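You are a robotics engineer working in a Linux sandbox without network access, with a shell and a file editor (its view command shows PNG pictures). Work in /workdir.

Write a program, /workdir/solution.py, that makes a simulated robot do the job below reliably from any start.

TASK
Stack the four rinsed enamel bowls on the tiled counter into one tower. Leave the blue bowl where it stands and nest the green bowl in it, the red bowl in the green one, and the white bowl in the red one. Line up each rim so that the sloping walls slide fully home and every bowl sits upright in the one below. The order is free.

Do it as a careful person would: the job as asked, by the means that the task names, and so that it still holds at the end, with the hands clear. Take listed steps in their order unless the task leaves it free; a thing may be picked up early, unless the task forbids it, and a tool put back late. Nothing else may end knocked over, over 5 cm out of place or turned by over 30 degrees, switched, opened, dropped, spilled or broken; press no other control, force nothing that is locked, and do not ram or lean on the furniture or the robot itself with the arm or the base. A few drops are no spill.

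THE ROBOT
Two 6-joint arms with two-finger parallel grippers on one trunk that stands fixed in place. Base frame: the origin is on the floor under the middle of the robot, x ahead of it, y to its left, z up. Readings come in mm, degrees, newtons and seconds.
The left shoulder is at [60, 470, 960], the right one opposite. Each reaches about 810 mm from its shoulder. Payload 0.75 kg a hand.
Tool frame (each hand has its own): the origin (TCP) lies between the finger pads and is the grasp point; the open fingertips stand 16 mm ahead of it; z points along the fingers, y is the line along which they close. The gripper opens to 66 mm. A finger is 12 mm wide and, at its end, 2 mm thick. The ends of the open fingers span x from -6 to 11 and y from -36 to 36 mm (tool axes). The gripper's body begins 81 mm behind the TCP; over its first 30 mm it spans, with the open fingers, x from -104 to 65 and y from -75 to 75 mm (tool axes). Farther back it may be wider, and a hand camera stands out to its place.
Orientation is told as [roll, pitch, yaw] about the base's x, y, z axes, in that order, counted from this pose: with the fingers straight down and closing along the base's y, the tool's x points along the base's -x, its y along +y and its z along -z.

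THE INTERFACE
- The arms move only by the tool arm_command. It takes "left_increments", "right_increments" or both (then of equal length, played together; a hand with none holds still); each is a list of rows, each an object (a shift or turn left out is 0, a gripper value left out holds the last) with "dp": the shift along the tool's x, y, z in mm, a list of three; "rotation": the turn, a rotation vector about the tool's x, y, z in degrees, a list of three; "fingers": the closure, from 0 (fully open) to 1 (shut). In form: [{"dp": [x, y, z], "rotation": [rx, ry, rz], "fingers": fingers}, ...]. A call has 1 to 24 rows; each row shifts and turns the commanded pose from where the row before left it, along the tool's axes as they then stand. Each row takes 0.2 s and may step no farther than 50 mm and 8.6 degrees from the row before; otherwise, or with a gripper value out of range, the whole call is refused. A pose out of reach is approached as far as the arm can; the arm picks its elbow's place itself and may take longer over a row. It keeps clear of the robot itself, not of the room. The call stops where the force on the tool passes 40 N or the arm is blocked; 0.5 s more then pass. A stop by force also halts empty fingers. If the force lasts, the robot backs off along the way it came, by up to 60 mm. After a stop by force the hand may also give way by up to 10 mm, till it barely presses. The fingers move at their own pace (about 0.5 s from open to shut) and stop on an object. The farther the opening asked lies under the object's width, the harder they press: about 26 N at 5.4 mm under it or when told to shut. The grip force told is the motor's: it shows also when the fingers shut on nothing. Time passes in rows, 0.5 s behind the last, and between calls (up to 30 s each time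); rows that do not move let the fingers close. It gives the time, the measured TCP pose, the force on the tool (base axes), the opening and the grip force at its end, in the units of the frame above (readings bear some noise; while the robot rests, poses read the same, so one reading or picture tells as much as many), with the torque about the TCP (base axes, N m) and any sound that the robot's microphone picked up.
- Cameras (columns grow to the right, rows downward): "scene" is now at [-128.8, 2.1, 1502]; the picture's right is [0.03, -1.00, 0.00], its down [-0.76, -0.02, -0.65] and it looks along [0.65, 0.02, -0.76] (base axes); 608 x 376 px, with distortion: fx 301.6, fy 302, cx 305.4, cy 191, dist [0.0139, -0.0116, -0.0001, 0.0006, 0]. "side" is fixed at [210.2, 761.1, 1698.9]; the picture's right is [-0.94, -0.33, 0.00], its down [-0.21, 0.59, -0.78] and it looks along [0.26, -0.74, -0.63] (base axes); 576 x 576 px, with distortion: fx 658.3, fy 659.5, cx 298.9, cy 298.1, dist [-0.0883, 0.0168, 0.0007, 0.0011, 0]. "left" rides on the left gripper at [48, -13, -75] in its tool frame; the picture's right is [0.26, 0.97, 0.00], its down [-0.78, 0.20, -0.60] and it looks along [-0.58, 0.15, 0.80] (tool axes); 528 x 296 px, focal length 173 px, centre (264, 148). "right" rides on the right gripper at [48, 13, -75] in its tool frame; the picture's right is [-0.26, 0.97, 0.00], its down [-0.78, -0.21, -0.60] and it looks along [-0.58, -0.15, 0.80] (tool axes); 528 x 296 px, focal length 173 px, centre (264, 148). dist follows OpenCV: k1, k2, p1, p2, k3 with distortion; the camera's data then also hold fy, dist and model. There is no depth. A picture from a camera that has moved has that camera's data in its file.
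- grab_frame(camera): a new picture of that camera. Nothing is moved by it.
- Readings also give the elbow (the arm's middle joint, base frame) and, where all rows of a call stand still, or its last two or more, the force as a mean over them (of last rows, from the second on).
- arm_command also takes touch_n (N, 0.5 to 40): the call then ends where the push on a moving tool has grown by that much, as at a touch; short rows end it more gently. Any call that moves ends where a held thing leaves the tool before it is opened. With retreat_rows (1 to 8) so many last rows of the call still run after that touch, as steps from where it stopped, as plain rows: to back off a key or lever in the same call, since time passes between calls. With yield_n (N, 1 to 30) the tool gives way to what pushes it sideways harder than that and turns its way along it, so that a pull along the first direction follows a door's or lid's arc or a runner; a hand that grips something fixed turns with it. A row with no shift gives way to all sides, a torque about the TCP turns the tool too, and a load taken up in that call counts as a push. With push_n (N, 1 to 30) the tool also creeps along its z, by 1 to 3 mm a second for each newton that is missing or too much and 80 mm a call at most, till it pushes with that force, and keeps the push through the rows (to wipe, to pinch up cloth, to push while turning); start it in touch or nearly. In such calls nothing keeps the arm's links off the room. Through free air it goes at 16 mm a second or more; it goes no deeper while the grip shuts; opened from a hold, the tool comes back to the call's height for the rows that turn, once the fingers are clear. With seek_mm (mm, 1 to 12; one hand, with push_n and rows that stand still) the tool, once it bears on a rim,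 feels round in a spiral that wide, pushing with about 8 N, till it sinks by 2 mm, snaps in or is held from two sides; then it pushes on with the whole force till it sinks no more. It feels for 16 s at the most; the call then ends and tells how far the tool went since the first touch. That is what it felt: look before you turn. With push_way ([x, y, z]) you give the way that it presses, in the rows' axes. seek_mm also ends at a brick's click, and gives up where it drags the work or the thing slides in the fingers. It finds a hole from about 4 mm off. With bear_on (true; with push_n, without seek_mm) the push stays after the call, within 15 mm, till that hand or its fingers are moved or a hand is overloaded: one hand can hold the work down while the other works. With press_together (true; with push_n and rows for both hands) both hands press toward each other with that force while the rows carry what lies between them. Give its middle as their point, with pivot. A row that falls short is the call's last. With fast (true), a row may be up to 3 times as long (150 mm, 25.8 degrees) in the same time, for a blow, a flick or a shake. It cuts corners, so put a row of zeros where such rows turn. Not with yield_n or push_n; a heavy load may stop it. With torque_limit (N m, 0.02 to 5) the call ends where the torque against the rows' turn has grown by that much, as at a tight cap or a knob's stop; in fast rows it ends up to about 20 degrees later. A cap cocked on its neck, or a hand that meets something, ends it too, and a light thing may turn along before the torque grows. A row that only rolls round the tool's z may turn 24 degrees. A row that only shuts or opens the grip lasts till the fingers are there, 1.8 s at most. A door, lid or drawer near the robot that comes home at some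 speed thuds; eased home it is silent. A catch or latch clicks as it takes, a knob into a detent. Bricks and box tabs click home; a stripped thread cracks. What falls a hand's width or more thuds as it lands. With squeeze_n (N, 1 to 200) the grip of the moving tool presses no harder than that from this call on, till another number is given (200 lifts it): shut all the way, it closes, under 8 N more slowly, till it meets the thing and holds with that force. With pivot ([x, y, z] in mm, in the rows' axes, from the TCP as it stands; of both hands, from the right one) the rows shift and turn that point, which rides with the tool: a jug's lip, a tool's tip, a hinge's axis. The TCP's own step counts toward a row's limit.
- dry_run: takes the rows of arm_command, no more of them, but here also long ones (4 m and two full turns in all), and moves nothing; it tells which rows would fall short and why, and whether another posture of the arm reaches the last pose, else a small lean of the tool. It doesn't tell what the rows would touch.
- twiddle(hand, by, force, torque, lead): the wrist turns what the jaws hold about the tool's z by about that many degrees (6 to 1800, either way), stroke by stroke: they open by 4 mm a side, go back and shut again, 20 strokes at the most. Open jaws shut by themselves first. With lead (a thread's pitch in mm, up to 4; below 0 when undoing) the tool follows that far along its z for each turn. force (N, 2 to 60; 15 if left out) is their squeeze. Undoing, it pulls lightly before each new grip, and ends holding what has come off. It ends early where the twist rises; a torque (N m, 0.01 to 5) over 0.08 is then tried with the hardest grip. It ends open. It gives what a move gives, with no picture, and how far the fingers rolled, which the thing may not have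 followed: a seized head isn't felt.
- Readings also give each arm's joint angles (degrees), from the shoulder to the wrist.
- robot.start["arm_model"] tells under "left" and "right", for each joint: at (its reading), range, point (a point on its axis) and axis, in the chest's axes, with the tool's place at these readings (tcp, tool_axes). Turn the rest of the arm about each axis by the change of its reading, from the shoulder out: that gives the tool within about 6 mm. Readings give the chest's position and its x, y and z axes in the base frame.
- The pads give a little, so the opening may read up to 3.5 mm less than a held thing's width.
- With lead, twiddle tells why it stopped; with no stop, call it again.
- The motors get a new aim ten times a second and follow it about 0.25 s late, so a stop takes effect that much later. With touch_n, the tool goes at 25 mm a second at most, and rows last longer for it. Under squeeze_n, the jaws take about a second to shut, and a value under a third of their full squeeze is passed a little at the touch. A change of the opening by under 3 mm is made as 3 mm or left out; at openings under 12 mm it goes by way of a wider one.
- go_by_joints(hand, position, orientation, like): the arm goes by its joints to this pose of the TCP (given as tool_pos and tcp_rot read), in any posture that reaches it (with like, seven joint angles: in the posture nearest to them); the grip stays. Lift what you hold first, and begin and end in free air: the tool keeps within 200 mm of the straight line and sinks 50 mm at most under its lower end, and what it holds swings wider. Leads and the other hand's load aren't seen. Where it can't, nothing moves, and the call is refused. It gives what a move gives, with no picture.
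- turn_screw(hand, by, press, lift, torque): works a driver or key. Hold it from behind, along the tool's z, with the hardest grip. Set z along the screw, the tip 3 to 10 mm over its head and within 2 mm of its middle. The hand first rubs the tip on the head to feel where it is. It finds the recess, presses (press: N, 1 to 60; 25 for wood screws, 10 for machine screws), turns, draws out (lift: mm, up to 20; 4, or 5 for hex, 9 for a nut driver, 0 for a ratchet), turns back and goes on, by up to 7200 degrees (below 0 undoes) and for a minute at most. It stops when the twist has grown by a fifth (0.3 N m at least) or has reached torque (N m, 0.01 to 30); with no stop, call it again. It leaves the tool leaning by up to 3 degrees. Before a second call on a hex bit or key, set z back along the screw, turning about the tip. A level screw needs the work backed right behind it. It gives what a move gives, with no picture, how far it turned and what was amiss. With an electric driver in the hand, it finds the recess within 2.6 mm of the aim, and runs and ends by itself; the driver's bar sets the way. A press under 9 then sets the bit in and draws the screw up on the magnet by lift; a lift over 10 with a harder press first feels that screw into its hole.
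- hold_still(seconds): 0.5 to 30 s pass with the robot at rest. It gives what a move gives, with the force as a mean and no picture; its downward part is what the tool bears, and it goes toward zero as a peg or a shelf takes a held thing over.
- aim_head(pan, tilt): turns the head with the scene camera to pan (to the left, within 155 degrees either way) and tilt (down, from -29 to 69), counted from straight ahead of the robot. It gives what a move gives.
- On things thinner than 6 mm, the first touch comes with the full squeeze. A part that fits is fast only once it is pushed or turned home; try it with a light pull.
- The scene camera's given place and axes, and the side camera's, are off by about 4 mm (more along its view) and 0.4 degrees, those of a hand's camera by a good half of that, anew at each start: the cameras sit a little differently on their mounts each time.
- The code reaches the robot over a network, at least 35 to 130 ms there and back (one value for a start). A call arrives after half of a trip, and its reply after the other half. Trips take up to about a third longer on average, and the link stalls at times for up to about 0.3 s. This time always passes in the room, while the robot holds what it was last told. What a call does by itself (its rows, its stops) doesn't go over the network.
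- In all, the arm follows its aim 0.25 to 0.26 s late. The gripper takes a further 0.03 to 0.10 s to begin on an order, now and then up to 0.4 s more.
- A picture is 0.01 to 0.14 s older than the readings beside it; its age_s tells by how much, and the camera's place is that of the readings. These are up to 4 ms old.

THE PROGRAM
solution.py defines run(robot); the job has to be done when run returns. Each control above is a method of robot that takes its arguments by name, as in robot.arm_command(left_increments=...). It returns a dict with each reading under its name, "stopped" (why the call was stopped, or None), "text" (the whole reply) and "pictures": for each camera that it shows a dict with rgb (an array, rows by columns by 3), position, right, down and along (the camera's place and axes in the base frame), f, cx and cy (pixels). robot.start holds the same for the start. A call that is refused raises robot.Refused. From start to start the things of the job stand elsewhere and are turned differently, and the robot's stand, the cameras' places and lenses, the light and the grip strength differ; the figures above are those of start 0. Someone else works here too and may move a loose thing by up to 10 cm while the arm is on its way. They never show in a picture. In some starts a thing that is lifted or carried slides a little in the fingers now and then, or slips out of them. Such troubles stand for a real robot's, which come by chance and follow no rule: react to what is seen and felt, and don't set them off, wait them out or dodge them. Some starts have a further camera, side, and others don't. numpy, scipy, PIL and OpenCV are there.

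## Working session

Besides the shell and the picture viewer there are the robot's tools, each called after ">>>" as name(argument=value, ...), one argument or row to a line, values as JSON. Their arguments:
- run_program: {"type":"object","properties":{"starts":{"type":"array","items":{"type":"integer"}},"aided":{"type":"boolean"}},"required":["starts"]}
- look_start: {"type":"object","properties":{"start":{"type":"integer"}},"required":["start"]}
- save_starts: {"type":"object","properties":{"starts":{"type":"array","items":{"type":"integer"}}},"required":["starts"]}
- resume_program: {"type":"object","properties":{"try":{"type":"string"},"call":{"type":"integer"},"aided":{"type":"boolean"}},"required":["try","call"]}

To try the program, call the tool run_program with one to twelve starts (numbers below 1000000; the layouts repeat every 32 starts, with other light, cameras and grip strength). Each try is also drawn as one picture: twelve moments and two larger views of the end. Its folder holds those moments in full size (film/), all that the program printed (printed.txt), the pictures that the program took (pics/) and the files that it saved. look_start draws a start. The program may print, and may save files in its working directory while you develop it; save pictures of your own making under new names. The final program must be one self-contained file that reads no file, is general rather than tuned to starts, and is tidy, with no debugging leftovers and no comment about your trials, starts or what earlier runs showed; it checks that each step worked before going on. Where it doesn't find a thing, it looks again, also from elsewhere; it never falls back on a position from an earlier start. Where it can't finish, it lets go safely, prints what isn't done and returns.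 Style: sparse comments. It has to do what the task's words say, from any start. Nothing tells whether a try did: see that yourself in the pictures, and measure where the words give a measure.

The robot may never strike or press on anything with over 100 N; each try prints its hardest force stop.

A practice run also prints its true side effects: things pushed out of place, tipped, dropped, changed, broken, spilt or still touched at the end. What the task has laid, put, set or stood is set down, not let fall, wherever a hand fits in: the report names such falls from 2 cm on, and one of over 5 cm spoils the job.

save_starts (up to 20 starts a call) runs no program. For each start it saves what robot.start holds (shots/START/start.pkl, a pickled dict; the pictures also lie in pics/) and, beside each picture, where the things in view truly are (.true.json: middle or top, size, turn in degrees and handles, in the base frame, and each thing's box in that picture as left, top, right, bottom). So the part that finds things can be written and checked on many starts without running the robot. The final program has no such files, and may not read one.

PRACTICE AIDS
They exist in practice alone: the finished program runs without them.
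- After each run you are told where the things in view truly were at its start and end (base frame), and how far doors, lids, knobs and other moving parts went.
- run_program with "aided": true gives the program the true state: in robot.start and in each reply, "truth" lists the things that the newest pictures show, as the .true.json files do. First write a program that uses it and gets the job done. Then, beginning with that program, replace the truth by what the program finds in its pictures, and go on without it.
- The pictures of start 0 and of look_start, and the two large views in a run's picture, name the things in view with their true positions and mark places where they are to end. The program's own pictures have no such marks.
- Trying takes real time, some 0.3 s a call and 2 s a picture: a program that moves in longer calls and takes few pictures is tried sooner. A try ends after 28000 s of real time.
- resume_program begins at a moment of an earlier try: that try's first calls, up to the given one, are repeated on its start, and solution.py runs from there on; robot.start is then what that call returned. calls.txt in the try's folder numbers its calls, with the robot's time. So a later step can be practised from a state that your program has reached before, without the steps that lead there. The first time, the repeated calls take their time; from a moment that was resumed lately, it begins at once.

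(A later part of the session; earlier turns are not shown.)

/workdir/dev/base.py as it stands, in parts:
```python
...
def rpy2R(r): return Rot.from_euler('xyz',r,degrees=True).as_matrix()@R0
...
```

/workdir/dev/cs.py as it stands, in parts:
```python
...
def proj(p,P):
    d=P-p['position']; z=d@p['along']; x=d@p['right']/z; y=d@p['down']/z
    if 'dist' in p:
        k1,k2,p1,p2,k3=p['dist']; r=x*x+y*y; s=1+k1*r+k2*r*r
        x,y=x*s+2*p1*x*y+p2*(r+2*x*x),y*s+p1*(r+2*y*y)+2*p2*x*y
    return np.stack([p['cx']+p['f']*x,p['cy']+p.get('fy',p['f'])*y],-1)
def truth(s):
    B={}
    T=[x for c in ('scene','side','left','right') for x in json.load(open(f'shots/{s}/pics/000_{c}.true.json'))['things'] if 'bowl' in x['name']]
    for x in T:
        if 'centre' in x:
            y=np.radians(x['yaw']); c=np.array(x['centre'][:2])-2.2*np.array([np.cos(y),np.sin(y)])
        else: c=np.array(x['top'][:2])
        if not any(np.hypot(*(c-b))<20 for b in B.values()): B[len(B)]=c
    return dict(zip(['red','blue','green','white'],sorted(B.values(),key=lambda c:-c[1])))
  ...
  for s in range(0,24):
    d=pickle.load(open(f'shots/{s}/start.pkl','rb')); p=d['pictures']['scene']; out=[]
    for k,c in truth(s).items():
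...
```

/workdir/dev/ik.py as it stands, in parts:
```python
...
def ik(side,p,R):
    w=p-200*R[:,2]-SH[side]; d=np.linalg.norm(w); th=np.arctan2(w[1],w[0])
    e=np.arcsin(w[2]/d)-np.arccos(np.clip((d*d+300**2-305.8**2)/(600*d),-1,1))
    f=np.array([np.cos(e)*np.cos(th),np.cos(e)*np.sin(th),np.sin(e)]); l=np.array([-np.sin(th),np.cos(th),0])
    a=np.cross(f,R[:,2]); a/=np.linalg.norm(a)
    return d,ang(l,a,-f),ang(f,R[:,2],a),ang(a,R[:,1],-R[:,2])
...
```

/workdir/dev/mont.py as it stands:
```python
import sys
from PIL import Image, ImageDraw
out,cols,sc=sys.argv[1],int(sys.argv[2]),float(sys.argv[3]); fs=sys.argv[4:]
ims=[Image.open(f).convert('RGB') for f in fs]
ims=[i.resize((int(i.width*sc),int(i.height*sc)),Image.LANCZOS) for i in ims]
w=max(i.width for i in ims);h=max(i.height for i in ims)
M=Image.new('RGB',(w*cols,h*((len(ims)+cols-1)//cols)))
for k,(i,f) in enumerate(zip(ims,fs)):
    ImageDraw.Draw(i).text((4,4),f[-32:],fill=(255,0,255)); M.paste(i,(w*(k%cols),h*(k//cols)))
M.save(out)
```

>>> run_program(
  starts=[0,7,10,21],
  aided=true,
)

```text
start 0: the program ran to its end; ended at 92 s after 106 calls; force stops 0; side effects: none; picture: runs/008_start0/film.png
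truly, at the start (base frame, mm): enamel bowl middle [559.0, -184.0, 951.0], turned 112.0 degrees; enamel bowl top [505.0, 12.0, 924.0], turned -97.0 degrees; enamel bowl middle [559.0, 261.0, 951.0], turned -165.0 degrees; enamel bowl top [560.0, -186.0, 924.0], turned 112.0 degrees; enamel bowl middle [591.0, -481.0, 951.0], turned -54.0 degrees; enamel bowl top [561.0, 262.0, 924.0], turned -165.0 degrees; enamel bowl middle [505.0, 10.0, 951.0], turned -97.0 degrees; stove oven dial middle [390.0, 657.0, 833.0], turned to 0.0 degrees (shut 0.0, open 260.0)
truly, at the end (base frame, mm): enamel bowl middle [479.0, -9.0, 966.0], turned 132.0 degrees; enamel bowl top [481.0, -11.0, 924.0], turned -68.0 degrees; enamel bowl middle [559.0, 261.0, 951.0], turned -165.0 degrees; enamel bowl top [480.0, -11.0, 940.0], turned 132.0 degrees; enamel bowl middle [591.0, -481.0, 951.0], turned -54.0 degrees; enamel bowl top [561.0, 262.0, 924.0], turned -165.0 degrees; enamel bowl middle [482.0, -13.0, 951.0], turned -68.0 degrees; blender speed dial middle [762.0, 150.0, 975.0], turned to 0.0 degrees (shut 0.0, open 110.0); left hot plate heat dial middle [739.0, -160.0, 959.0], turned to 210.0 degrees (shut 210.0, open 0.0); dish cabinet left drawer middle [587.0, 212.0, 709.0], slid to 0.0 (shut 0.0, open 312.0)
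truly, parts that move: stove oven dial turns from 0 (shut) to 260 (open) degrees: 0 at the start, 0 to 0 on the way, 0 at the end; blender speed dial turns from 0 (shut) to 110 (open) degrees: 0 at the start, 0 to 0 on the way, 0 at the end; dish cabinet left drawer slides from 0 (shut) to 312 (open) mm: 0 at the start, 0 to 0 on the way, 0 at the end; right hot plate heat dial turns from 210 (shut) to 0 (open) degrees: 210 at the start, 210 to 210 on the way, 210 at the end; left hot plate heat dial turns from 210 (shut) to 0 (open) degrees: 210 at the start, 210 to 210 on the way, 210 at the end; dish cabinet right drawer slides from 0 (shut) to 312 (open) mm: 0 at the start, 0 to 0 on the way, 0 at the end
obs t 2.9 cmd [ 414.3  169.7 1106. ] err [-2.2  2.8 -0.7] [ 0.7 -0.1 -0. ] F [-3.0, 3.5, 3.9] T [0.17, 0.22, -0.28] gap 65.9 0.1 
beta 30 delta 0 gap 3.2 turn 0.0 left 0.0 tilt 0 moved [3. 0. 0.] miss [1.9 1.4 0.8] F [-6.8, -5.3, 1.1]
beta 30 delta 8 gap 3.2 turn 6.0 left 2.0 tilt 3 moved [3.2 6.1 1. ] miss [1.9 1.1 1.7] F [-6.1, -4.2, 1.7]
beta 30 delta -8 gap 4.3 turn -3.0 left -5.0 tilt 1 moved [ 1.9 -2.1  0. ] miss [ 0.4  1.8 -1.5] F [-7.3, -4.8, -0.3]
beta 30 delta 15 gap 3.2 turn 13.0 left 2.0 tilt 0 moved [ 0.4 14.3  0. ] miss [ 1.4  1.4 -1. ] F [-5.9, -3.2, -0.5]
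beta 30 delta -15 gap 6.8 turn 3.0 left -18.0 tilt 1 moved [4.1 4.1 0. ] miss [ 0.9  0.7 -0.3] F [-13.2, -7.7, -0.1]
beta 30 delta 20 gap 5.8 turn 10.0 left 10.0 tilt 1 moved [ 5.3 13.3  1. ] miss [-0.   0.5  0.5] F [-15.4, -8.9, 0.2]
beta 30 delta 0 gap 3.2 turn 0.0 left 0.0 tilt 0 moved [2. 0. 0.] miss [ 0.9  0.1 -0.1] F [-7.3, -5.7, 0.4]
lifted 4 3.2
hover rel [-14.5 -11.5  82. ] tilt 3 0 dyaw 1.0 gap 3.2 F [-16.5, -21.8, -12.5] err [-13.8 -15.1  -5. ]
over rel [-1.5  0.5 17. ] tilt 3 0 dyaw 0.0 gap 3.2 F [13.2, 16.5, 5.3] err [-11.5 -12.1 -15.4]
down rel [-0.5  0.5 15. ] tilt 0 0 dyaw 0.0 gap 3.2 F [10.4, 13.3, 14.9] err [-13.1 -10.8  11.6]
wig6 rel [-0.6 -0.5 15. ] tilt 1 1 dyaw 0.0 gap 3.2 F [10.1, 16.0, 13.7] err [-12.8 -10.   11.1]
over rel [-1.5 -0.8 17. ] tilt 3 0 dyaw 0.0 gap 3.2 F [14.3, 18.0, 4.5] err [-13.7 -13.1 -17. ]
down rel [-0.5  0.1 15. ] tilt 0 0 dyaw 0.0 gap 3.2 F [7.6, 8.1, 14.8] err [-13.4 -11.1  10.6]
wig6 rel [-0.5  0.1 15. ] tilt 1 1 dyaw 0.0 gap 3.2 F [-0.3, 2.2, 5.1] err [-13.9  -9.   10.1]
over rel [-7.1 -4.8 33. ] tilt 3 3 dyaw 10.0 gap 3.2 F [3.0, 4.1, 5.4] err [-11.8 -13.    3.1]
down rel [ 0.2 -0.7 16. ] tilt 2 0 dyaw 0.0 gap 3.2 F [6.4, 10.6, 14.4] err [-12.8 -12.1  12.8]
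wig6 rel [ 0.3 -0.7 16. ] tilt 1 0 dyaw 0.0 gap 3.2 F [-9.8, -16.0, -0.9] err [-14.1 -14.9  12.8]
open rel [ 0.3 -0.7 16. ] tilt 1 0 dyaw 0.0 gap 10.1 F [0.4, -0.1, -0.6] err [-13.9 -14.6  11.3]
DONE rel [-0.7  0.3 15. ] tilt 1 0 dyaw 0.0 gap 65.9 F [4.8, 7.0, 4.4] err [-12.8 -15.4   2.1]

start 7: the program ran to its end; ended at 91 s after 99 calls; force stops 0; side effects: none; picture: runs/008_start7/film.png
truly, at the start (base frame, mm): enamel bowl middle [404.0, -203.0, 951.0], turned -78.0 degrees; enamel bowl top [484.0, 16.0, 924.0], turned 19.0 degrees; enamel bowl middle [545.0, 240.0, 951.0], turned 165.0 degrees; enamel bowl top [404.0, -201.0, 924.0], turned -78.0 degrees; enamel bowl middle [510.0, -506.0, 951.0], turned -105.0 degrees; enamel bowl top [547.0, 239.0, 924.0], turned 165.0 degrees; enamel bowl middle [486.0, 17.0, 951.0], turned 19.0 degrees; stove oven dial middle [290.0, 658.0, 833.0], turned to 0.0 degrees (shut 0.0, open 260.0); left hot plate heat dial middle [639.0, -160.0, 959.0], turned to 210.0 degrees (shut 210.0, open 0.0); right hot plate heat dial middle [639.0, -380.0, 959.0], turned to 210.0 degrees (shut 210.0, open 0.0)
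truly, at the end (base frame, mm): enamel bowl middle [488.0, 18.0, 966.0], turned -83.0 degrees; enamel bowl top [488.0, 21.0, 924.0], turned 37.0 degrees; enamel bowl middle [545.0, 240.0, 951.0], turned 165.0 degrees; enamel bowl top [488.0, 21.0, 939.0], turned -83.0 degrees; enamel bowl middle [510.0, -506.0, 951.0], turned -105.0 degrees; enamel bowl top [547.0, 239.0, 924.0], turned 165.0 degrees; enamel bowl middle [490.0, 22.0, 951.0], turned 37.0 degrees; blender speed dial middle [662.0, 150.0, 975.0], turned to 0.0 degrees (shut 0.0, open 110.0); left hot plate heat dial middle [639.0, -160.0, 959.0], turned to 210.0 degrees (shut 210.0, open 0.0); blender middle [760.0, 150.0, 1000.0], turned -90.0 degrees; blender jar middle [760.0, 129.0, 1165.0], turned -90.0 degrees; dish cabinet left drawer middle [487.0, 213.0, 709.0], slid to 0.0 (shut 0.0, open 312.0); blender lid middle [760.0, 150.0, 1282.0], turned -90.0 degrees
truly, parts that move: stove oven dial turns from 0 (shut) to 260 (open) degrees: 0 at the start, 0 to 0 on the way, 0 at the end; left hot plate heat dial turns from 210 (shut) to 0 (open) degrees: 210 at the start, 210 to 210 on the way, 210 at the end; right hot plate heat dial turns from 210 (shut) to 0 (open) degrees: 210 at the start, 210 to 210 on the way, 210 at the end; blender speed dial turns from 0 (shut) to 110 (open) degrees: 0 at the start, 0 to 0 on the way, 0 at the end; dish cabinet left drawer slides from 0 (shut) to 312 (open) mm: 0 at the start, 0 to 0 on the way, 0 at the end; dish cabinet right drawer slides from 0 (shut) to 312 (open) mm: 0 at the start, 0 to 0 on the way, 0 at the end
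obs t 2.9 cmd [ 393.   173.8 1106. ] err [0.  2.3 2.6] [ 0.7 -0.8  0. ] F [1.3, 1.2, 6.6] T [0.14, 0.15, -0.23] gap 65.9 0.0 
beta 42 delta 0 gap 3.0 turn -1.0 left 1.0 tilt 0 moved [ 5. -1.  0.] miss [ 0.   0.1 -1.5] F [1.6, 1.0, 5.5]
beta 42 delta 8 gap 3.0 turn 5.0 left 3.0 tilt 2 moved [3.8 5.  1. ] miss [-0.3 -0.  -0.6] F [-0.1, -1.8, 5.9]
beta 42 delta -8 gap 3.0 turn -9.0 left 1.0 tilt 2 moved [ 4.3 -6.9  1. ] miss [-0.6  0.6 -1.3] F [2.8, -0.6, 7.4]
beta 42 delta 15 gap 5.9 turn 2.0 left 13.0 tilt 0 moved [ 4.9 -0.   0. ] miss [ 0.3  0.4 -2.2] F [3.9, -0.9, 7.6]
beta 42 delta -15 gap 6.8 turn -1.0 left -14.0 tilt 0 moved [ 7. -2.  0.] miss [-0.4  0.6  0.2] F [-0.5, 0.8, 7.2]
beta 42 delta 20 gap 6.8 turn 3.0 left 17.0 tilt 1 moved [ 6.9 -1.   0. ] miss [-0.4  0.1 -1.2] F [0.9, -0.4, 7.0]
beta 42 delta 0 gap 3.0 turn -2.0 left 2.0 tilt 0 moved [ 5.1 -1.   0. ] miss [ 0.7  0.7 -2. ] F [6.2, 0.5, 8.0]
lifted 3 3.0
hover rel [-0.5 -1.1 90. ] tilt 3 0 dyaw 1.0 gap 3.0 F [-14.0, -20.8, -11.3] err [-1.6 -3.9 -3.3]
over rel [ 2.5 -0.1 42. ] tilt 3 0 dyaw 1.0 gap 3.0 F [3.6, 3.7, 6.6] err [ 1.1 -1.2  4. ]
down rel [-0.5 -0.1 16. ] tilt 2 0 dyaw -1.0 gap 3.0 F [2.4, 4.7, 9.9] err [1.6 0.5 9.1]
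wig6 rel [ 0.5 -0.1 15. ] tilt 0 0 dyaw 0.0 gap 3.2 F [9.1, 14.7, 10.3] err [2.3 4.3 6.1]
over rel [-0.4  2.1 30. ] tilt 2 2 dyaw 15.0 gap 3.0 F [15.7, 17.8, 5.6] err [ -0.9   1.5 -10.7]
down rel [ 0.6  1.1 29. ] tilt 4 0 dyaw 13.0 gap 3.2 F [10.4, 10.5, 15.9] err [-0.1  4.5 15.4]
wig6 rel [ 1.6  1.2 28. ] tilt 3 0 dyaw 10.0 gap 3.2 F [-3.3, 0.5, 6.5] err [ 0.3  4.5 13.6]
over rel [ 7.7  2.3 40. ] tilt 2 0 dyaw 5.0 gap 3.0 F [4.1, 4.2, 7.0] err [1.2 0.2 4.3]
down rel [-0.4  0.5 15. ] tilt 0 0 dyaw 0.0 gap 3.0 F [11.6, 10.4, 12.8] err [2.8 1.9 9.1]
wig6 rel [-0.5 -0.5 15. ] tilt 1 1 dyaw 0.0 gap 3.0 F [2.2, 4.9, 5.6] err [1.  4.  8.2]
open rel [-0.5 -0.5 15. ] tilt 0 0 dyaw 0.0 gap 10.0 F [5.9, 8.2, 4.4] err [0.5 4.5 8.6]
DONE rel [-0.5 -0.5 15. ] tilt 0 0 dyaw 0.0 gap 65.9 F [6.8, 8.5, 4.8] err [ -0.5   0.5 -26.5]

start 10: the program ran to its end; ended at 83 s after 99 calls; force stops 0; side effects: none; picture: runs/008_start10/film.png
truly, at the start (base frame, mm): enamel bowl middle [512.0, -227.0, 951.0], turned -12.0 degrees; enamel bowl top [463.0, -6.0, 924.0], turned -148.0 degrees; enamel bowl middle [504.0, 229.0, 951.0], turned -121.0 degrees; enamel bowl top [510.0, -226.0, 924.0], turned -12.0 degrees; enamel bowl middle [515.0, -443.0, 951.0], turned -138.0 degrees; enamel bowl top [505.0, 231.0, 924.0], turned -121.0 degrees; enamel bowl middle [461.0, -7.0, 951.0], turned -148.0 degrees; stove oven dial middle [290.0, 657.0, 833.0], turned to 0.0 degrees (shut 0.0, open 260.0); left hot plate heat dial middle [639.0, -160.0, 959.0], turned to 210.0 degrees (shut 210.0, open 0.0); right hot plate heat dial middle [638.0, -380.0, 959.0], turned to 210.0 degrees (shut 210.0, open 0.0)
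truly, at the end (base frame, mm): enamel bowl middle [493.0, -33.0, 966.0], turned 24.0 degrees; enamel bowl top [491.0, -34.0, 924.0], turned -136.0 degrees; enamel bowl middle [504.0, 229.0, 951.0], turned -121.0 degrees; enamel bowl top [491.0, -34.0, 940.0], turned 24.0 degrees; enamel bowl middle [533.0, -476.0, 951.0], turned -138.0 degrees; enamel bowl top [505.0, 231.0, 924.0], turned -121.0 degrees; enamel bowl middle [490.0, -35.0, 951.0], turned -136.0 degrees; left hot plate heat dial middle [639.0, -160.0, 959.0], turned to 210.0 degrees (shut 210.0, open 0.0); blender speed dial middle [662.0, 150.0, 975.0], turned to 0.0 degrees (shut 0.0, open 110.0); blender middle [760.0, 150.0, 1000.0], turned -90.0 degrees; blender jar middle [760.0, 129.0, 1165.0], turned -90.0 degrees; dish cabinet left drawer middle [487.0, 212.0, 709.0], slid to 0.0 (shut 0.0, open 312.0); blender lid middle [760.0, 150.0, 1282.0], turned -90.0 degrees; hot plate middle [755.0, -270.0, 957.0], turned -90.0 degrees; right hot plate heat dial middle [639.0, -380.0, 959.0], turned to 210.0 degrees (shut 210.0, open 0.0)
truly, parts that move: stove oven dial turns from 0 (shut) to 260 (open) degrees: 0 at the start, 0 to 0 on the way, 0 at the end; left hot plate heat dial turns from 210 (shut) to 0 (open) degrees: 210 at the start, 210 to 210 on the way, 210 at the end; right hot plate heat dial turns from 210 (shut) to 0 (open) degrees: 210 at the start, 210 to 210 on the way, 210 at the end; blender speed dial turns from 0 (shut) to 110 (open) degrees: 0 at the start, 0 to 0 on the way, 0 at the end; dish cabinet left drawer slides from 0 (shut) to 312 (open) mm: 0 at the start, 0 to 0 on the way, 0 at the end; dish cabinet right drawer slides from 0 (shut) to 312 (open) mm: 0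 at the start, 0 to 0 on the way, 0 at the end
obs t 2.9 cmd [ 371.9  151.7 1106. ] err [-0.4  2.   2.3] [ 0.4 -0.7  0.3] F [1.0, 1.1, 5.9] T [0.17, 0.11, -0.21] gap 66.0 0.0 
beta 52 delta 0 gap 3.1 turn 0.0 left 0.0 tilt 1 moved [10. -2.  0.] miss [-0.4  0.1 -1.9] F [1.6, 0.6, 4.1]
beta 52 delta 8 gap 3.1 turn 6.0 left 2.0 tilt 1 moved [12.   5.8  0. ] miss [ 0.5  0.1 -1.7] F [3.9, 0.6, 5.3]
beta 52 delta -8 gap 3.1 turn -7.0 left -1.0 tilt 1 moved [10.  -5.7  0. ] miss [0.2 1.5 0. ] F [3.6, -0.6, 5.2]
beta 52 delta 15 gap 3.1 turn 16.0 left -1.0 tilt 1 moved [ 9.9 17.4  0. ] miss [-0.2  0.8 -1.7] F [3.7, 1.0, 6.1]
beta 52 delta -15 gap 5.1 turn 4.0 left -19.0 tilt 2 moved [16.   4.8  1. ] miss [ 0.3  1.4 -1.6] F [4.0, 0.8, 5.9]
beta 52 delta 20 gap 7.8 turn 4.0 left 16.0 tilt 6 moved [ 9.  -7.2  8. ] miss [-1.1 -1.1 -3.9] F [-1.5, -4.4, 5.2]
beta 52 delta 0 gap 3.4 turn 0.0 left 0.0 tilt 1 moved [ 6. -2.  0.] miss [-1.5  3.  -0.9] F [-0.9, -0.4, 6.1]
lifted 9 3.1
hover rel [  8.  -22.5  72. ] tilt 7 0 dyaw -3.0 gap 3.1 F [-9.7, -17.0, -7.4] err [ 1.4 -5.5 -1.7]
over rel [  7.  -16.5  42. ] tilt 7 6 dyaw -2.0 gap 3.1 F [2.6, 2.2, 6.0] err [ 1.5 -2.7 25.9]
down rel [-1.1  1.5 18. ] tilt 5 0 dyaw 1.0 gap 3.1 F [1.6, 3.1, 7.3] err [ 7.2 -9.7 30.9]
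wig6 rel [-0.  -0.6 16. ] tilt 1 1 dyaw 0.0 gap 3.1 F [-8.1, -15.7, -2.6] err [  7.6 -12.4  24.5]
over rel [ 8.4 -3.5 32. ] tilt 9 11 dyaw 18.0 gap 3.1 F [9.4, 10.8, 2.4] err [ 9.7 -7.8 13.6]
down rel [ 2.4 -1.5 30. ] tilt 2 3 dyaw 18.0 gap 3.1 F [4.6, 3.2, 6.5] err [ 9.6 -8.7 27.7]
wig6 rel [-0.6  0.5 30. ] tilt 1 0 dyaw 17.0 gap 3.1 F [2.2, 3.0, 4.0] err [10.7 -8.6 27.9]
over rel [ 14.3 -12.3  40. ] tilt 9 9 dyaw 6.0 gap 3.1 F [4.4, 4.0, 4.9] err [11.8 -9.6 23.7]
down rel [-2.6  1.5 20. ] tilt 7 1 dyaw -1.0 gap 3.1 F [2.7, 1.2, 6.7] err [ 10.4 -10.1  28.7]
wig6 rel [-1.6  0.6 17. ] tilt 4 0 dyaw 0.0 gap 3.1 F [4.7, 6.9, 2.4] err [11.1 -8.6 23.3]
open rel [-0.6 -0.4 15. ] tilt 0 0 dyaw 0.0 gap 9.9 F [3.1, 6.4, 3.8] err [ 9.9 -8.7 22.1]
DONE rel [-0.6 -0.4 15. ] tilt 0 0 dyaw 0.0 gap 65.6 F [-2.0, 0.7, -7.7] err [10.8 -8.   4.5]

start 21: the program ran to its end; ended at 97 s after 103 calls; force stops 1, the hardest at 43 N; side effects: enamel bowl was pushed out of place; picture: runs/008_start21/film.png
truly, at the start (base frame, mm): enamel bowl middle [415.0, -186.0, 951.0], turned -10.0 degrees; enamel bowl top [512.0, 40.0, 924.0], turned 110.0 degrees; enamel bowl middle [405.0, 255.0, 951.0], turned -22.0 degrees; enamel bowl top [413.0, -186.0, 924.0], turned -10.0 degrees; enamel bowl middle [491.0, -493.0, 951.0], turned -149.0 degrees; enamel bowl top [403.0, 256.0, 924.0], turned -22.0 degrees; stove oven dial middle [290.0, 658.0, 833.0], turned to 0.0 degrees (shut 0.0, open 260.0); enamel bowl middle [511.0, 42.0, 951.0], turned 110.0 degrees; left hot plate heat dial middle [639.0, -160.0, 959.0], turned to 210.0 degrees (shut 210.0, open 0.0); right hot plate heat dial middle [639.0, -380.0, 959.0], turned to 210.0 degrees (shut 210.0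, open 0.0)
truly, at the end (base frame, mm): enamel bowl middle [209.0, -518.0, 31.0], turned 42.0 degrees; enamel bowl top [599.0, 34.0, 924.0], turned 100.0 degrees; enamel bowl middle [405.0, 255.0, 951.0], turned -22.0 degrees; enamel bowl middle [491.0, -493.0, 951.0], turned -149.0 degrees; enamel bowl top [403.0, 256.0, 924.0], turned -22.0 degrees; left hot plate heat dial middle [639.0, -160.0, 959.0], turned to 210.0 degrees (shut 210.0, open 0.0); enamel bowl middle [599.0, 36.0, 951.0], turned 100.0 degrees; blender speed dial middle [662.0, 150.0, 975.0], turned to 0.0 degrees (shut 0.0, open 110.0); right hot plate heat dial middle [639.0, -380.0, 959.0], turned to 210.0 degrees (shut 210.0, open 0.0); hot plate middle [755.0, -270.0, 957.0], turned -90.0 degrees; blender jar middle [760.0, 129.0, 1165.0], turned -90.0 degrees; blender middle [760.0, 150.0, 1000.0], turned -90.0 degrees; dish cabinet right drawer middle [487.0, -327.0, 709.0], slid to 0.0 (shut 0.0, open 312.0); blender lid middle [760.0, 150.0, 1282.0], turned -90.0 degrees; dish cabinet left drawer middle [487.0, 213.0, 709.0], slid to 0.0 (shut 0.0, open 312.0); enamel spoon middle [796.0, 440.0, 1048.0], turned -180.0 degrees
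truly, parts that move: stove oven dial turns from 0 (shut) to 260 (open) degrees: 0 at the start, 0 to 0 on the way, 0 at the end; left hot plate heat dial turns from 210 (shut) to 0 (open) degrees: 210 at the start, 210 to 210 on the way, 210 at the end; right hot plate heat dial turns from 210 (shut) to 0 (open) degrees: 210 at the start, 210 to 210 on the way, 210 at the end; blender speed dial turns from 0 (shut) to 110 (open) degrees: 0 at the start, 0 to 0 on the way, 0 at the end; dish cabinet left drawer slides from 0 (shut) to 312 (open) mm: 0 at the start, 0 to 0 on the way, 0 at the end; dish cabinet right drawer slides from 0 (shut) to 312 (open) mm: 0 at the start, 0 to 0 on the way, 0 at the end
 -0.28] gap 65.9 0.0 
beta 58 delta 0 gap 5.3 turn -7.0 left 7.0 tilt 7 moved [ 0.1 -5.7  4. ] miss [ 0.7 -0.3 -1.7] F [0.5, -1.0, 7.0]
beta 58 delta 8 gap 8.4 turn -5.0 left 13.0 tilt 7 moved [ 0.1 -4.8  4. ] miss [ 0.6 -1.  -2.5] F [0.5, 1.3, 3.8]
beta 58 delta -8 gap 3.6 turn -9.0 left 1.0 tilt 6 moved [-1.9 -6.7  4. ] miss [-0.   0.8 -0.2] F [1.4, 1.6, 6.5]
beta 58 delta 15 gap 9.1 turn -5.0 left -20.0 tilt 4 moved [ 0.1 -4.8  2. ] miss [-0.1 -0.1 -1.1] F [0.3, 1.6, 6.4]
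beta 58 delta -15 gap 8.2 turn -3.0 left -12.0 tilt 3 moved [ 2.1 -2.9  2. ] miss [ 0.4 -0.1 -0.7] F [6.0, 1.4, 7.0]
beta 58 delta 20 gap 9.1 turn -2.0 left -18.0 tilt 6 moved [ 1.  -3.9  3. ] miss [-0.4 -1.2 -3.1] F [-0.6, 0.4, 2.1]
beta 58 delta 0 gap 4.0 turn -5.0 left 5.0 tilt 6 moved [ 2.1 -3.8  3. ] miss [ 0.9 -0.9 -0.5] F [1.3, -1.9, 6.1]
 t 59.0 cmd [ 359.5 -211.9 1090. ] err [  1.2  -2.1 -22.3] [-0.4  1.6 -0.1] F [0.8, -1.0, -0.4] T [0.07, 0.14, 0.17] gap 0.0 24.5 stopped in row 7 (right hand): the held thing left the tool; the commanded pose is now the measured one
lifted 0 0.0
hover rel [-114.6 -243.7    0. ] tilt 0 0 dyaw 16.0 gap 0.0 F [-15.4, -15.7, -4.9] err [ 2.  -4.7  2.3]
over rel [-114.6 -243.7    0. ] tilt 0 0 dyaw 16.0 gap 0.0 F [3.2, 2.2, 6.9] err [ 1.5 -1.7  7.5]
down rel [126.5 250.7  17. ] tilt 33 0 dyaw -18.0 gap 0.0 F [3.7, 4.7, 10.7] err [ -72.5 -154.4   14.7]
wig6 rel [175.2 227.6  17. ] tilt 34 0 dyaw 15.0 gap 0.0 F [-12.1, -8.9, 2.0] err [ -36.1 -170.8    4.7]
over rel [0. 0. 0.] tilt 0 0 dyaw 0.0 gap 0.0 F [-2.0, -1.5, 10.1] err [ -76.8 -149.5  -57. ]
down rel [0. 0. 0.] tilt 0 0 dyaw 0.0 gap 0.0 F [-0.6, 0.6, 9.2] err [ -75.9 -150.6  -55.1]
wig6 rel [0. 0. 0.] tilt 0 0 dyaw 0.0 gap 0.0 F [14.8, -1.6, -1.9] err [ -92.1 -122.6  -59.8]
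over rel [0. 0. 0.] tilt 0 0 dyaw 0.0 gap 0.0 F [-0.2, 0.1, 4.6] err [ -57.  -161.7  -50.4]
 t 87.7 cmd [532.9  48.  985. ] err [ -50.  -163.9  -17.1] [  3.   -1.9 -11.6] F [0.1, 1.2, 0.9] T [-0.29, 0.06, -0.22] gap 0.0 24.3 stopped in row 6 (right hand): the force on the tool passed its limit at 43 N (the readings are from after the stop); the commanded pose is now the measured one
down rel [0. 0. 0.] tilt 0 0 dyaw 0.0 gap 0.0 F [0.1, 1.2, 0.9] err [0. 0. 0.]
wig6 rel [0. 0. 0.] tilt 0 0 dyaw 0.0 gap 0.0 F [-13.0, -7.5, 1.7] err [-4.8  0.2  2.1]
open rel [0. 0. 0.] tilt 0 0 dyaw 0.0 gap 10.1 F [-0.7, -2.0, -0.9] err [-4.6 -0.1  1.9]
DONE rel [0. 0. 0.] tilt 0 0 dyaw 0.0 gap 65.9 F [-0.9, -1.1, -2.0] err [ -1.6  -0.  -20.4]
```

```bash
cd /workdir && cat > dev/show.py <<'E'
import pickle,sys
from PIL import Image,ImageDraw
L=pickle.load(open(sys.argv[1]+'/log.pkl','rb')); idx=[int(x) for x in sys.argv[2:]]
M=Image.new('RGB',(528*3,296*((len(idx)+2)//3)))
for k,i in enumerate(idx):
    im=Image.fromarray(L[i][1]['rgb']).crop((0,0,528,296)); ImageDraw.Draw(im).text((3,280),'%d %s'%(i,L[i][4]),fill=(255,0,255)); M.paste(im,(528*(k%3),296*(k//3)))
M.save('v.png'); print(len(L))
E
python dev/show.py runs/008_start10 1 2 3 4 5 6 18 19 20 21 22 25 26 31 32; python dev/mont.py v2.png 4 0.7 runs/008_start10/film/*.png
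```

```text
33
```

View /workdir/v.png

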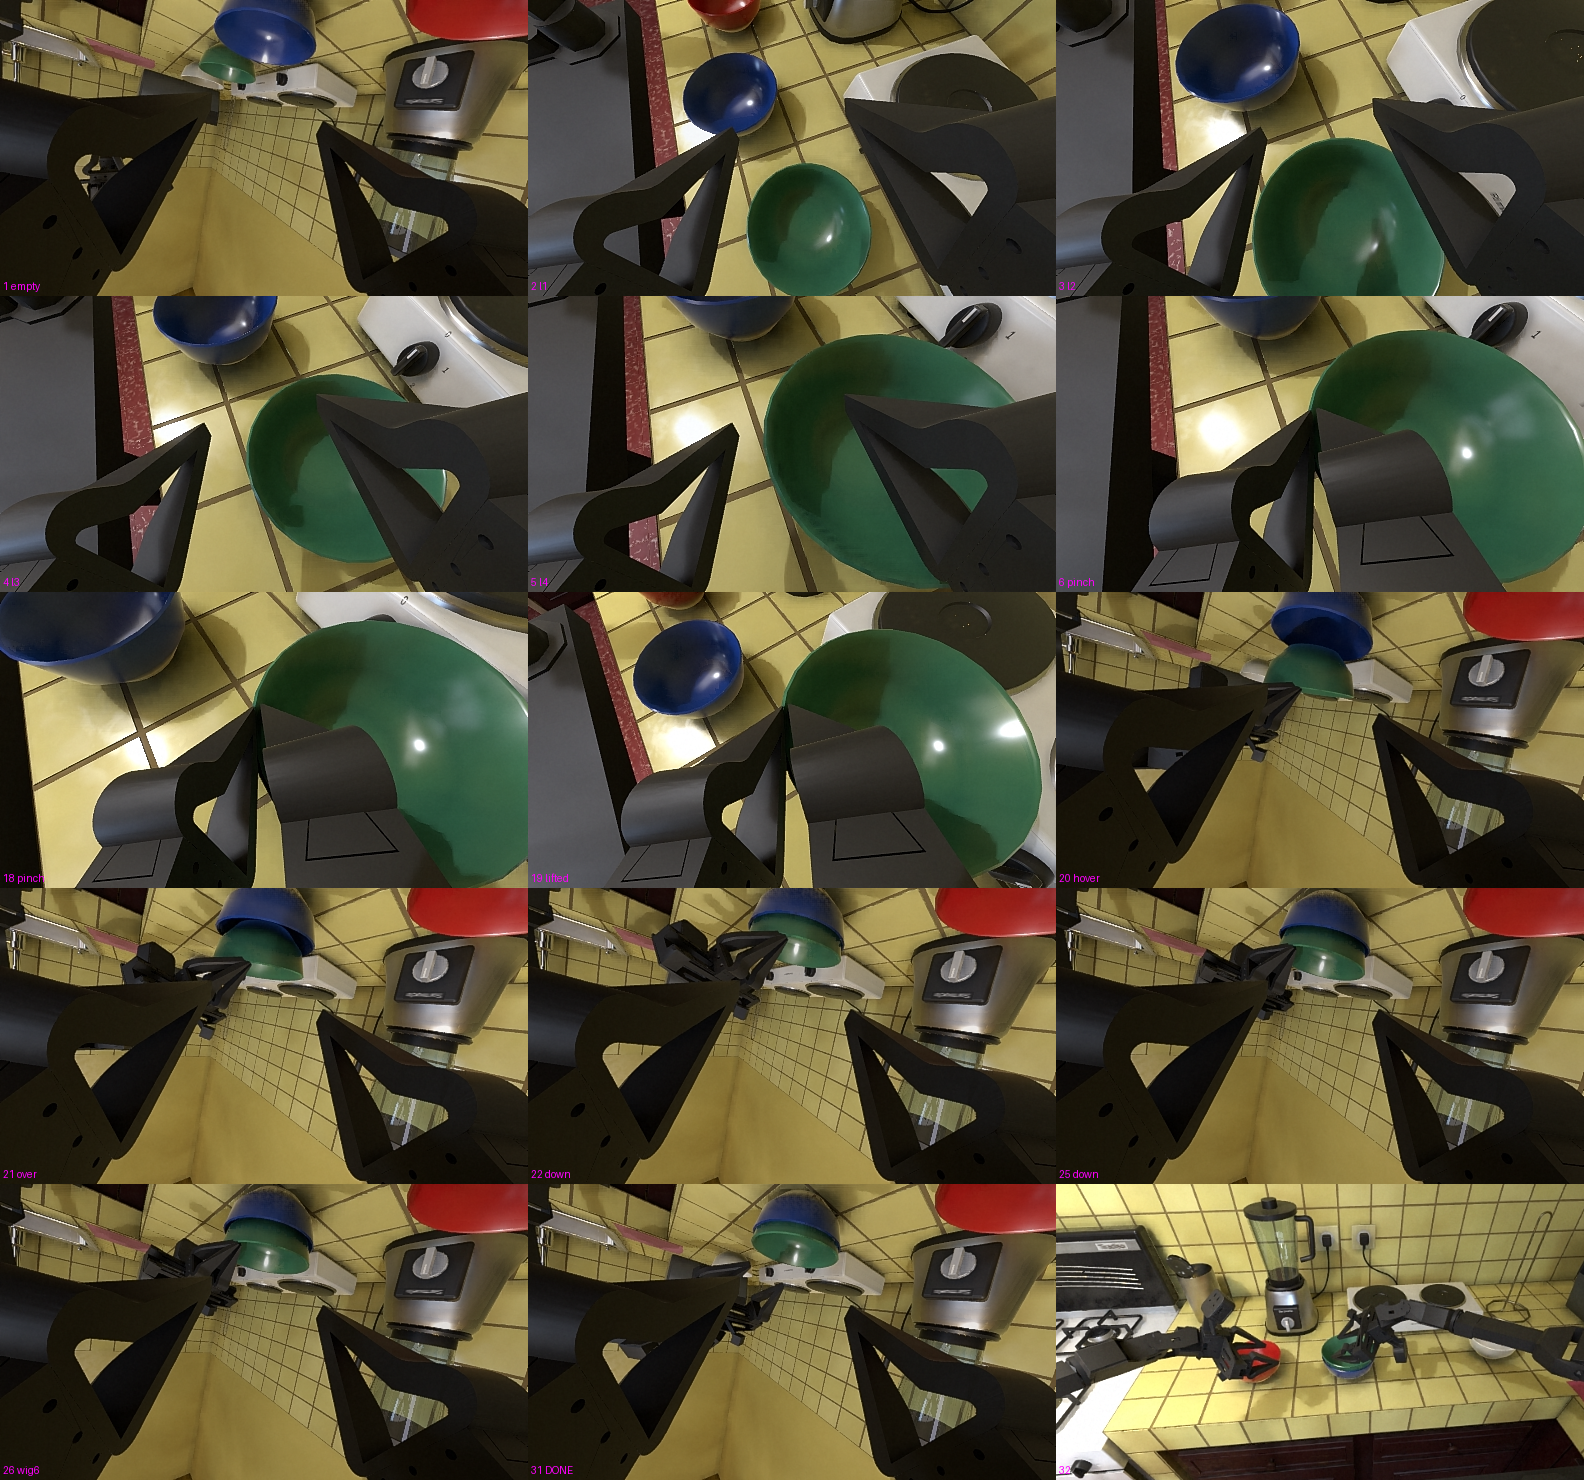

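View /workdir/v2.png

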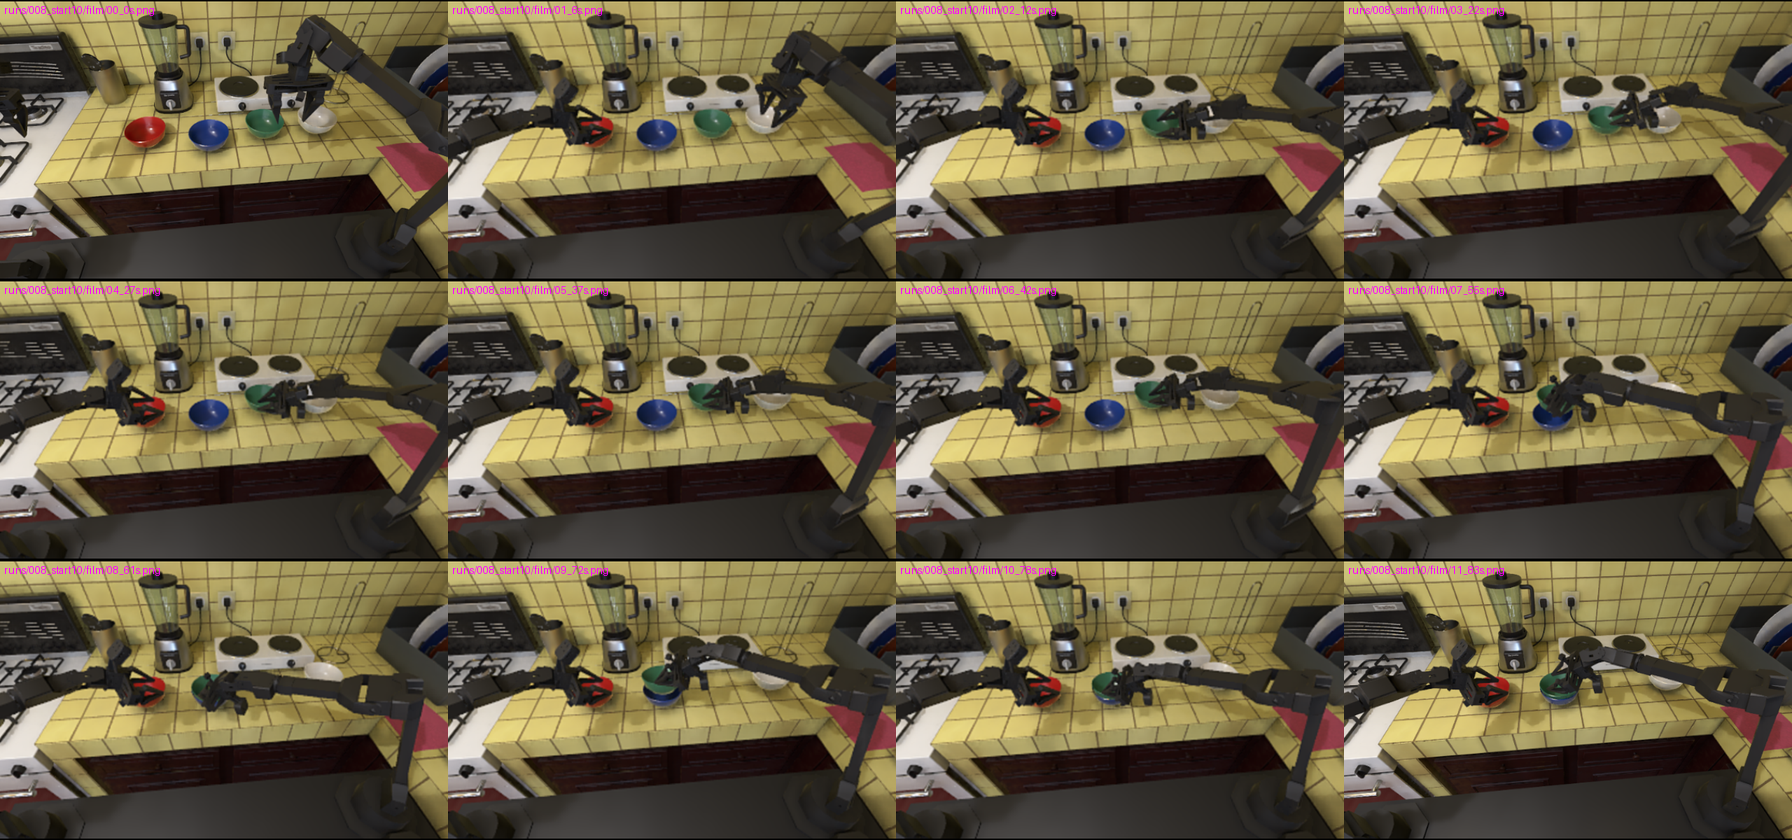

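```bash
cd /workdir && python - <<'E'
import sys,pickle; sys.path.insert(0,'dev')
from ik import *
from cs import proj
from PIL import Image
L=pickle.load(open('runs/008_start0/log.pkl','rb'))
for l in L[18:]:
    r=l[3]; print(l[4],r['right_joint angles'],np.array(ik('right',np.array(r['right_tool_pos']),rpy2R(r['right_tcp_rot']))),r['right_tool_pos'])
L=pickle.load(open('runs/008_start10/log.pkl','rb'))
_,p,_,r,_=L[2]
t=np.array(r['right_tool_pos']);R=rpy2R(r['right_tcp_rot'])
out=[]
for y in (-33,33):
    xs,zs=np.meshgrid(np.arange(-60,60,.2),np.arange(-80,30,.2))
    P=t+np.stack([xs,xs*0+y,zs],-1)@R.T
    uv=proj(p,P).astype('f4')
    im=cv2.remap(np.clip((p['rgb']/255.)**.5*255,0,255).astype('u1'),uv[...,0],uv[...,1],cv2.INTER_CUBIC)
    for k in range(0,600,50): cv2.line(im,(k,0),(k,550),(255,0,255) if k==300 else (0,120,255),1); cv2.line(im,(0,k),(600,k),(255,0,255) if k==400 else (0,120,255),1)
    out.append(im)
Image.fromarray(np.hstack(out)).save('v.png')
E
```

```text
pinch [33.0, 23.4, 0.0, 78.9, 13.4, 49.1, 128.9] [ 503.36  -13.36   49.16 -128.99] [513.3, -133.4, 976.9]
lifted [32.9, 20.3, 0.0, 65.2, 11.1, 67.8, 133.5] [ 539.8   -11.09   67.86 -133.53] [500.7, -141.9, 1069.0]
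hover [53.5, 34.0, 0.0, 43.6, -1.3, 72.2, 157.6] [ 582.04    1.35   72.35 -157.71] [426.8, 18.1, 1068.0]
over [53.6, 33.8, 0.0, 56.0, -1.8, 60.8, 158.3] [ 560.04    1.88   60.81 -158.38] [429.1, 21.1, 1002.6]
down [53.6, 31.8, 0.0, 61.6, -1.8, 54.3, 158.1] [ 548.18    1.83   54.32 -158.16] [429.0, 21.9, 996.6]
wig6 [53.8, 32.0, 0.0, 61.5, -2.3, 54.2, 158.8] [ 548.65    2.22   54.32 -158.75] [429.3, 22.7, 996.1]
over [48.5, 26.9, 0.0, 67.8, 13.1, 58.8, 129.7] [ 533.27  -13.03   58.76 -129.75] [413.6, -12.1, 1001.0]
down [48.5, 25.9, 0.0, 71.5, 14.2, 53.4, 128.3] [ 524.21  -14.12   53.45 -128.43] [415.4, -9.3, 995.6]
wig6 [48.9, 25.8, 0.0, 71.9, 13.6, 52.2, 128.8] [ 522.63  -13.57   52.19 -128.89] [414.9, -7.2, 995.1]
over [57.0, 30.9, 0.0, 57.9, -10.6, 62.1, 175.4] [ 556.35   10.71   62.25 -175.54] [415.1, 17.2, 1021.1]
down [56.7, 32.3, 0.0, 60.3, -10.7, 57.4, 175.4] [ 551.05   10.69   57.42 -175.48] [421.2, 22.9, 997.8]
wig6 [56.5, 31.4, 0.0, 62.0, -10.3, 56.2, 174.5] [ 547.     10.38   56.23 -174.57] [419.9, 20.1, 997.8]
open [56.5, 31.4, 0.0, 62.3, -10.3, 55.9, 174.5] [ 546.77   10.4    56.02 -174.62] [420.1, 20.4, 996.3]
DONE [56.6, 33.3, 0.0, 46.9, -9.8, 70.4, 173.1] [ 576.77    9.82   70.53 -173.07] [421.2, 19.6, 1057.1]
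 [56.6, 33.3, 0.0, 46.9, -9.8, 70.4, 173.1] [ 576.77    9.82   70.53 -173.07] [421.2, 19.6, 1057.1]
```

View /workdir/v.png

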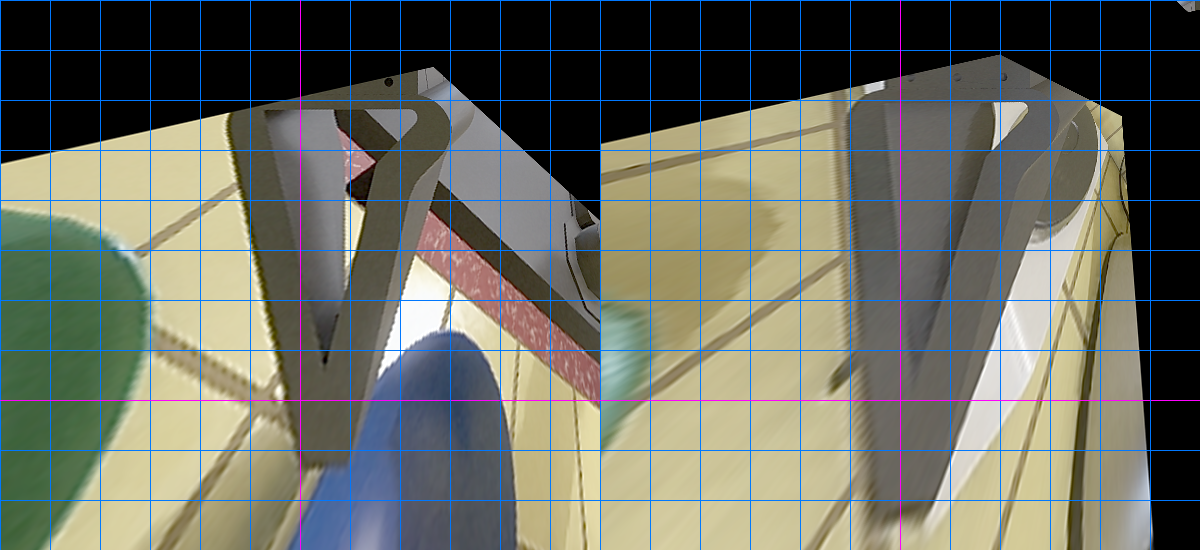

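```bash
cd /workdir && python - <<'E'
import sys,pickle,json; sys.path.insert(0,'dev')
from cs import *
from PIL import Image
M=Image.new('RGB',(400*4,300*3)); k=0
for s in range(24):
    T=[x for c in ('scene','side','left','right') if os.path.exists(f'shots/{s}/pics/000_{c}.true.json') for x in json.load(open(f'shots/{s}/pics/000_{c}.true.json'))['things']]
    o={t['name'][:14]:t['centre'][:2] for t in T if 'dial' in t['name'] and 'centre' in t}
    B=truth(s); print(s,o,'min x %.0f max %.0f'%(min(b[0] for b in B.values()),max(b[0] for b in B.values())))
    if s in (2,5,6,13,17,22,1,19,18,8,14,21):
        p=pickle.load(open(f'shots/{s}/start.pkl','rb'))['pictures']['scene']
        ys,xs=np.meshgrid(np.arange(500,-700,-3.),np.arange(1000,100,-3.))
        uv=proj(p,np.stack([xs,ys,xs*0+920],-1)).astype('f4')
        im=cv2.remap(p['rgb'],uv[...,0],uv[...,1],cv2.INTER_LINEAR)
        for x in range(300,800,100): cv2.line(im,(0,(1000-x)//3),(400,(1000-x)//3),(0,255,255) if x!=500 else (255,0,255),1)
        cv2.putText(im,str(s),(5,20),0,.6,(255,0,255),2)
        M.paste(Image.fromarray(im),(400*(k%4),300*(k//4))); k+=1
M.save('v.png')
E
```

```text
0 {'stove oven dia': [390.0, 657.0]} min x 505 max 590
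1 {} min x 504 max 594
2 {'stove oven dia': [390.0, 657.0]} min x 510 max 617
3 {'stove oven dia': [340.0, 658.0]} min x 449 max 560
4 {} min x 499 max 590
5 {'stove oven dia': [390.0, 658.0]} min x 525 max 672
6 {'stove oven dia': [440.0, 657.0]} min x 554 max 661
7 {'stove oven dia': [290.0, 658.0], 'left hot plate': [639.0, -160.0], 'right hot plat': [639.0, -380.0]} min x 404 max 547
8 {'stove oven dia': [390.0, 657.0]} min x 492 max 631
9 {'stove oven dia': [340.0, 657.0], 'left hot plate': [689.0, -160.0]} min x 453 max 560
10 {'stove oven dia': [290.0, 657.0], 'left hot plate': [639.0, -160.0], 'right hot plat': [638.0, -380.0]} min x 463 max 517
11 {} min x 495 max 627
12 {} min x 560 max 618
13 {} min x 516 max 631
14 {'blender speed ': [662.0, 150.0], 'left hot plate': [639.0, -160.0]} min x 394 max 525
15 {'left hot plate': [639.0, -160.0], 'blender speed ': [662.0, 150.0], 'right hot plat': [639.0, -380.0]} min x 424 max 529
16 {'stove oven dia': [340.0, 657.0]} min x 455 max 586
17 {} min x 520 max 641
18 {} min x 502 max 646
19 {'stove oven dia': [390.0, 658.0]} min x 536 max 609
20 {'stove oven dia': [290.0, 657.0], 'left hot plate': [639.0, -160.0], 'right hot plat': [638.0, -380.0]} min x 461 max 522
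21 {'stove oven dia': [290.0, 658.0], 'left hot plate': [639.0, -160.0], 'right hot plat': [639.0, -380.0]} min x 403 max 512
22 {} min x 579 max 657
23 {} min x 506 max 601
```

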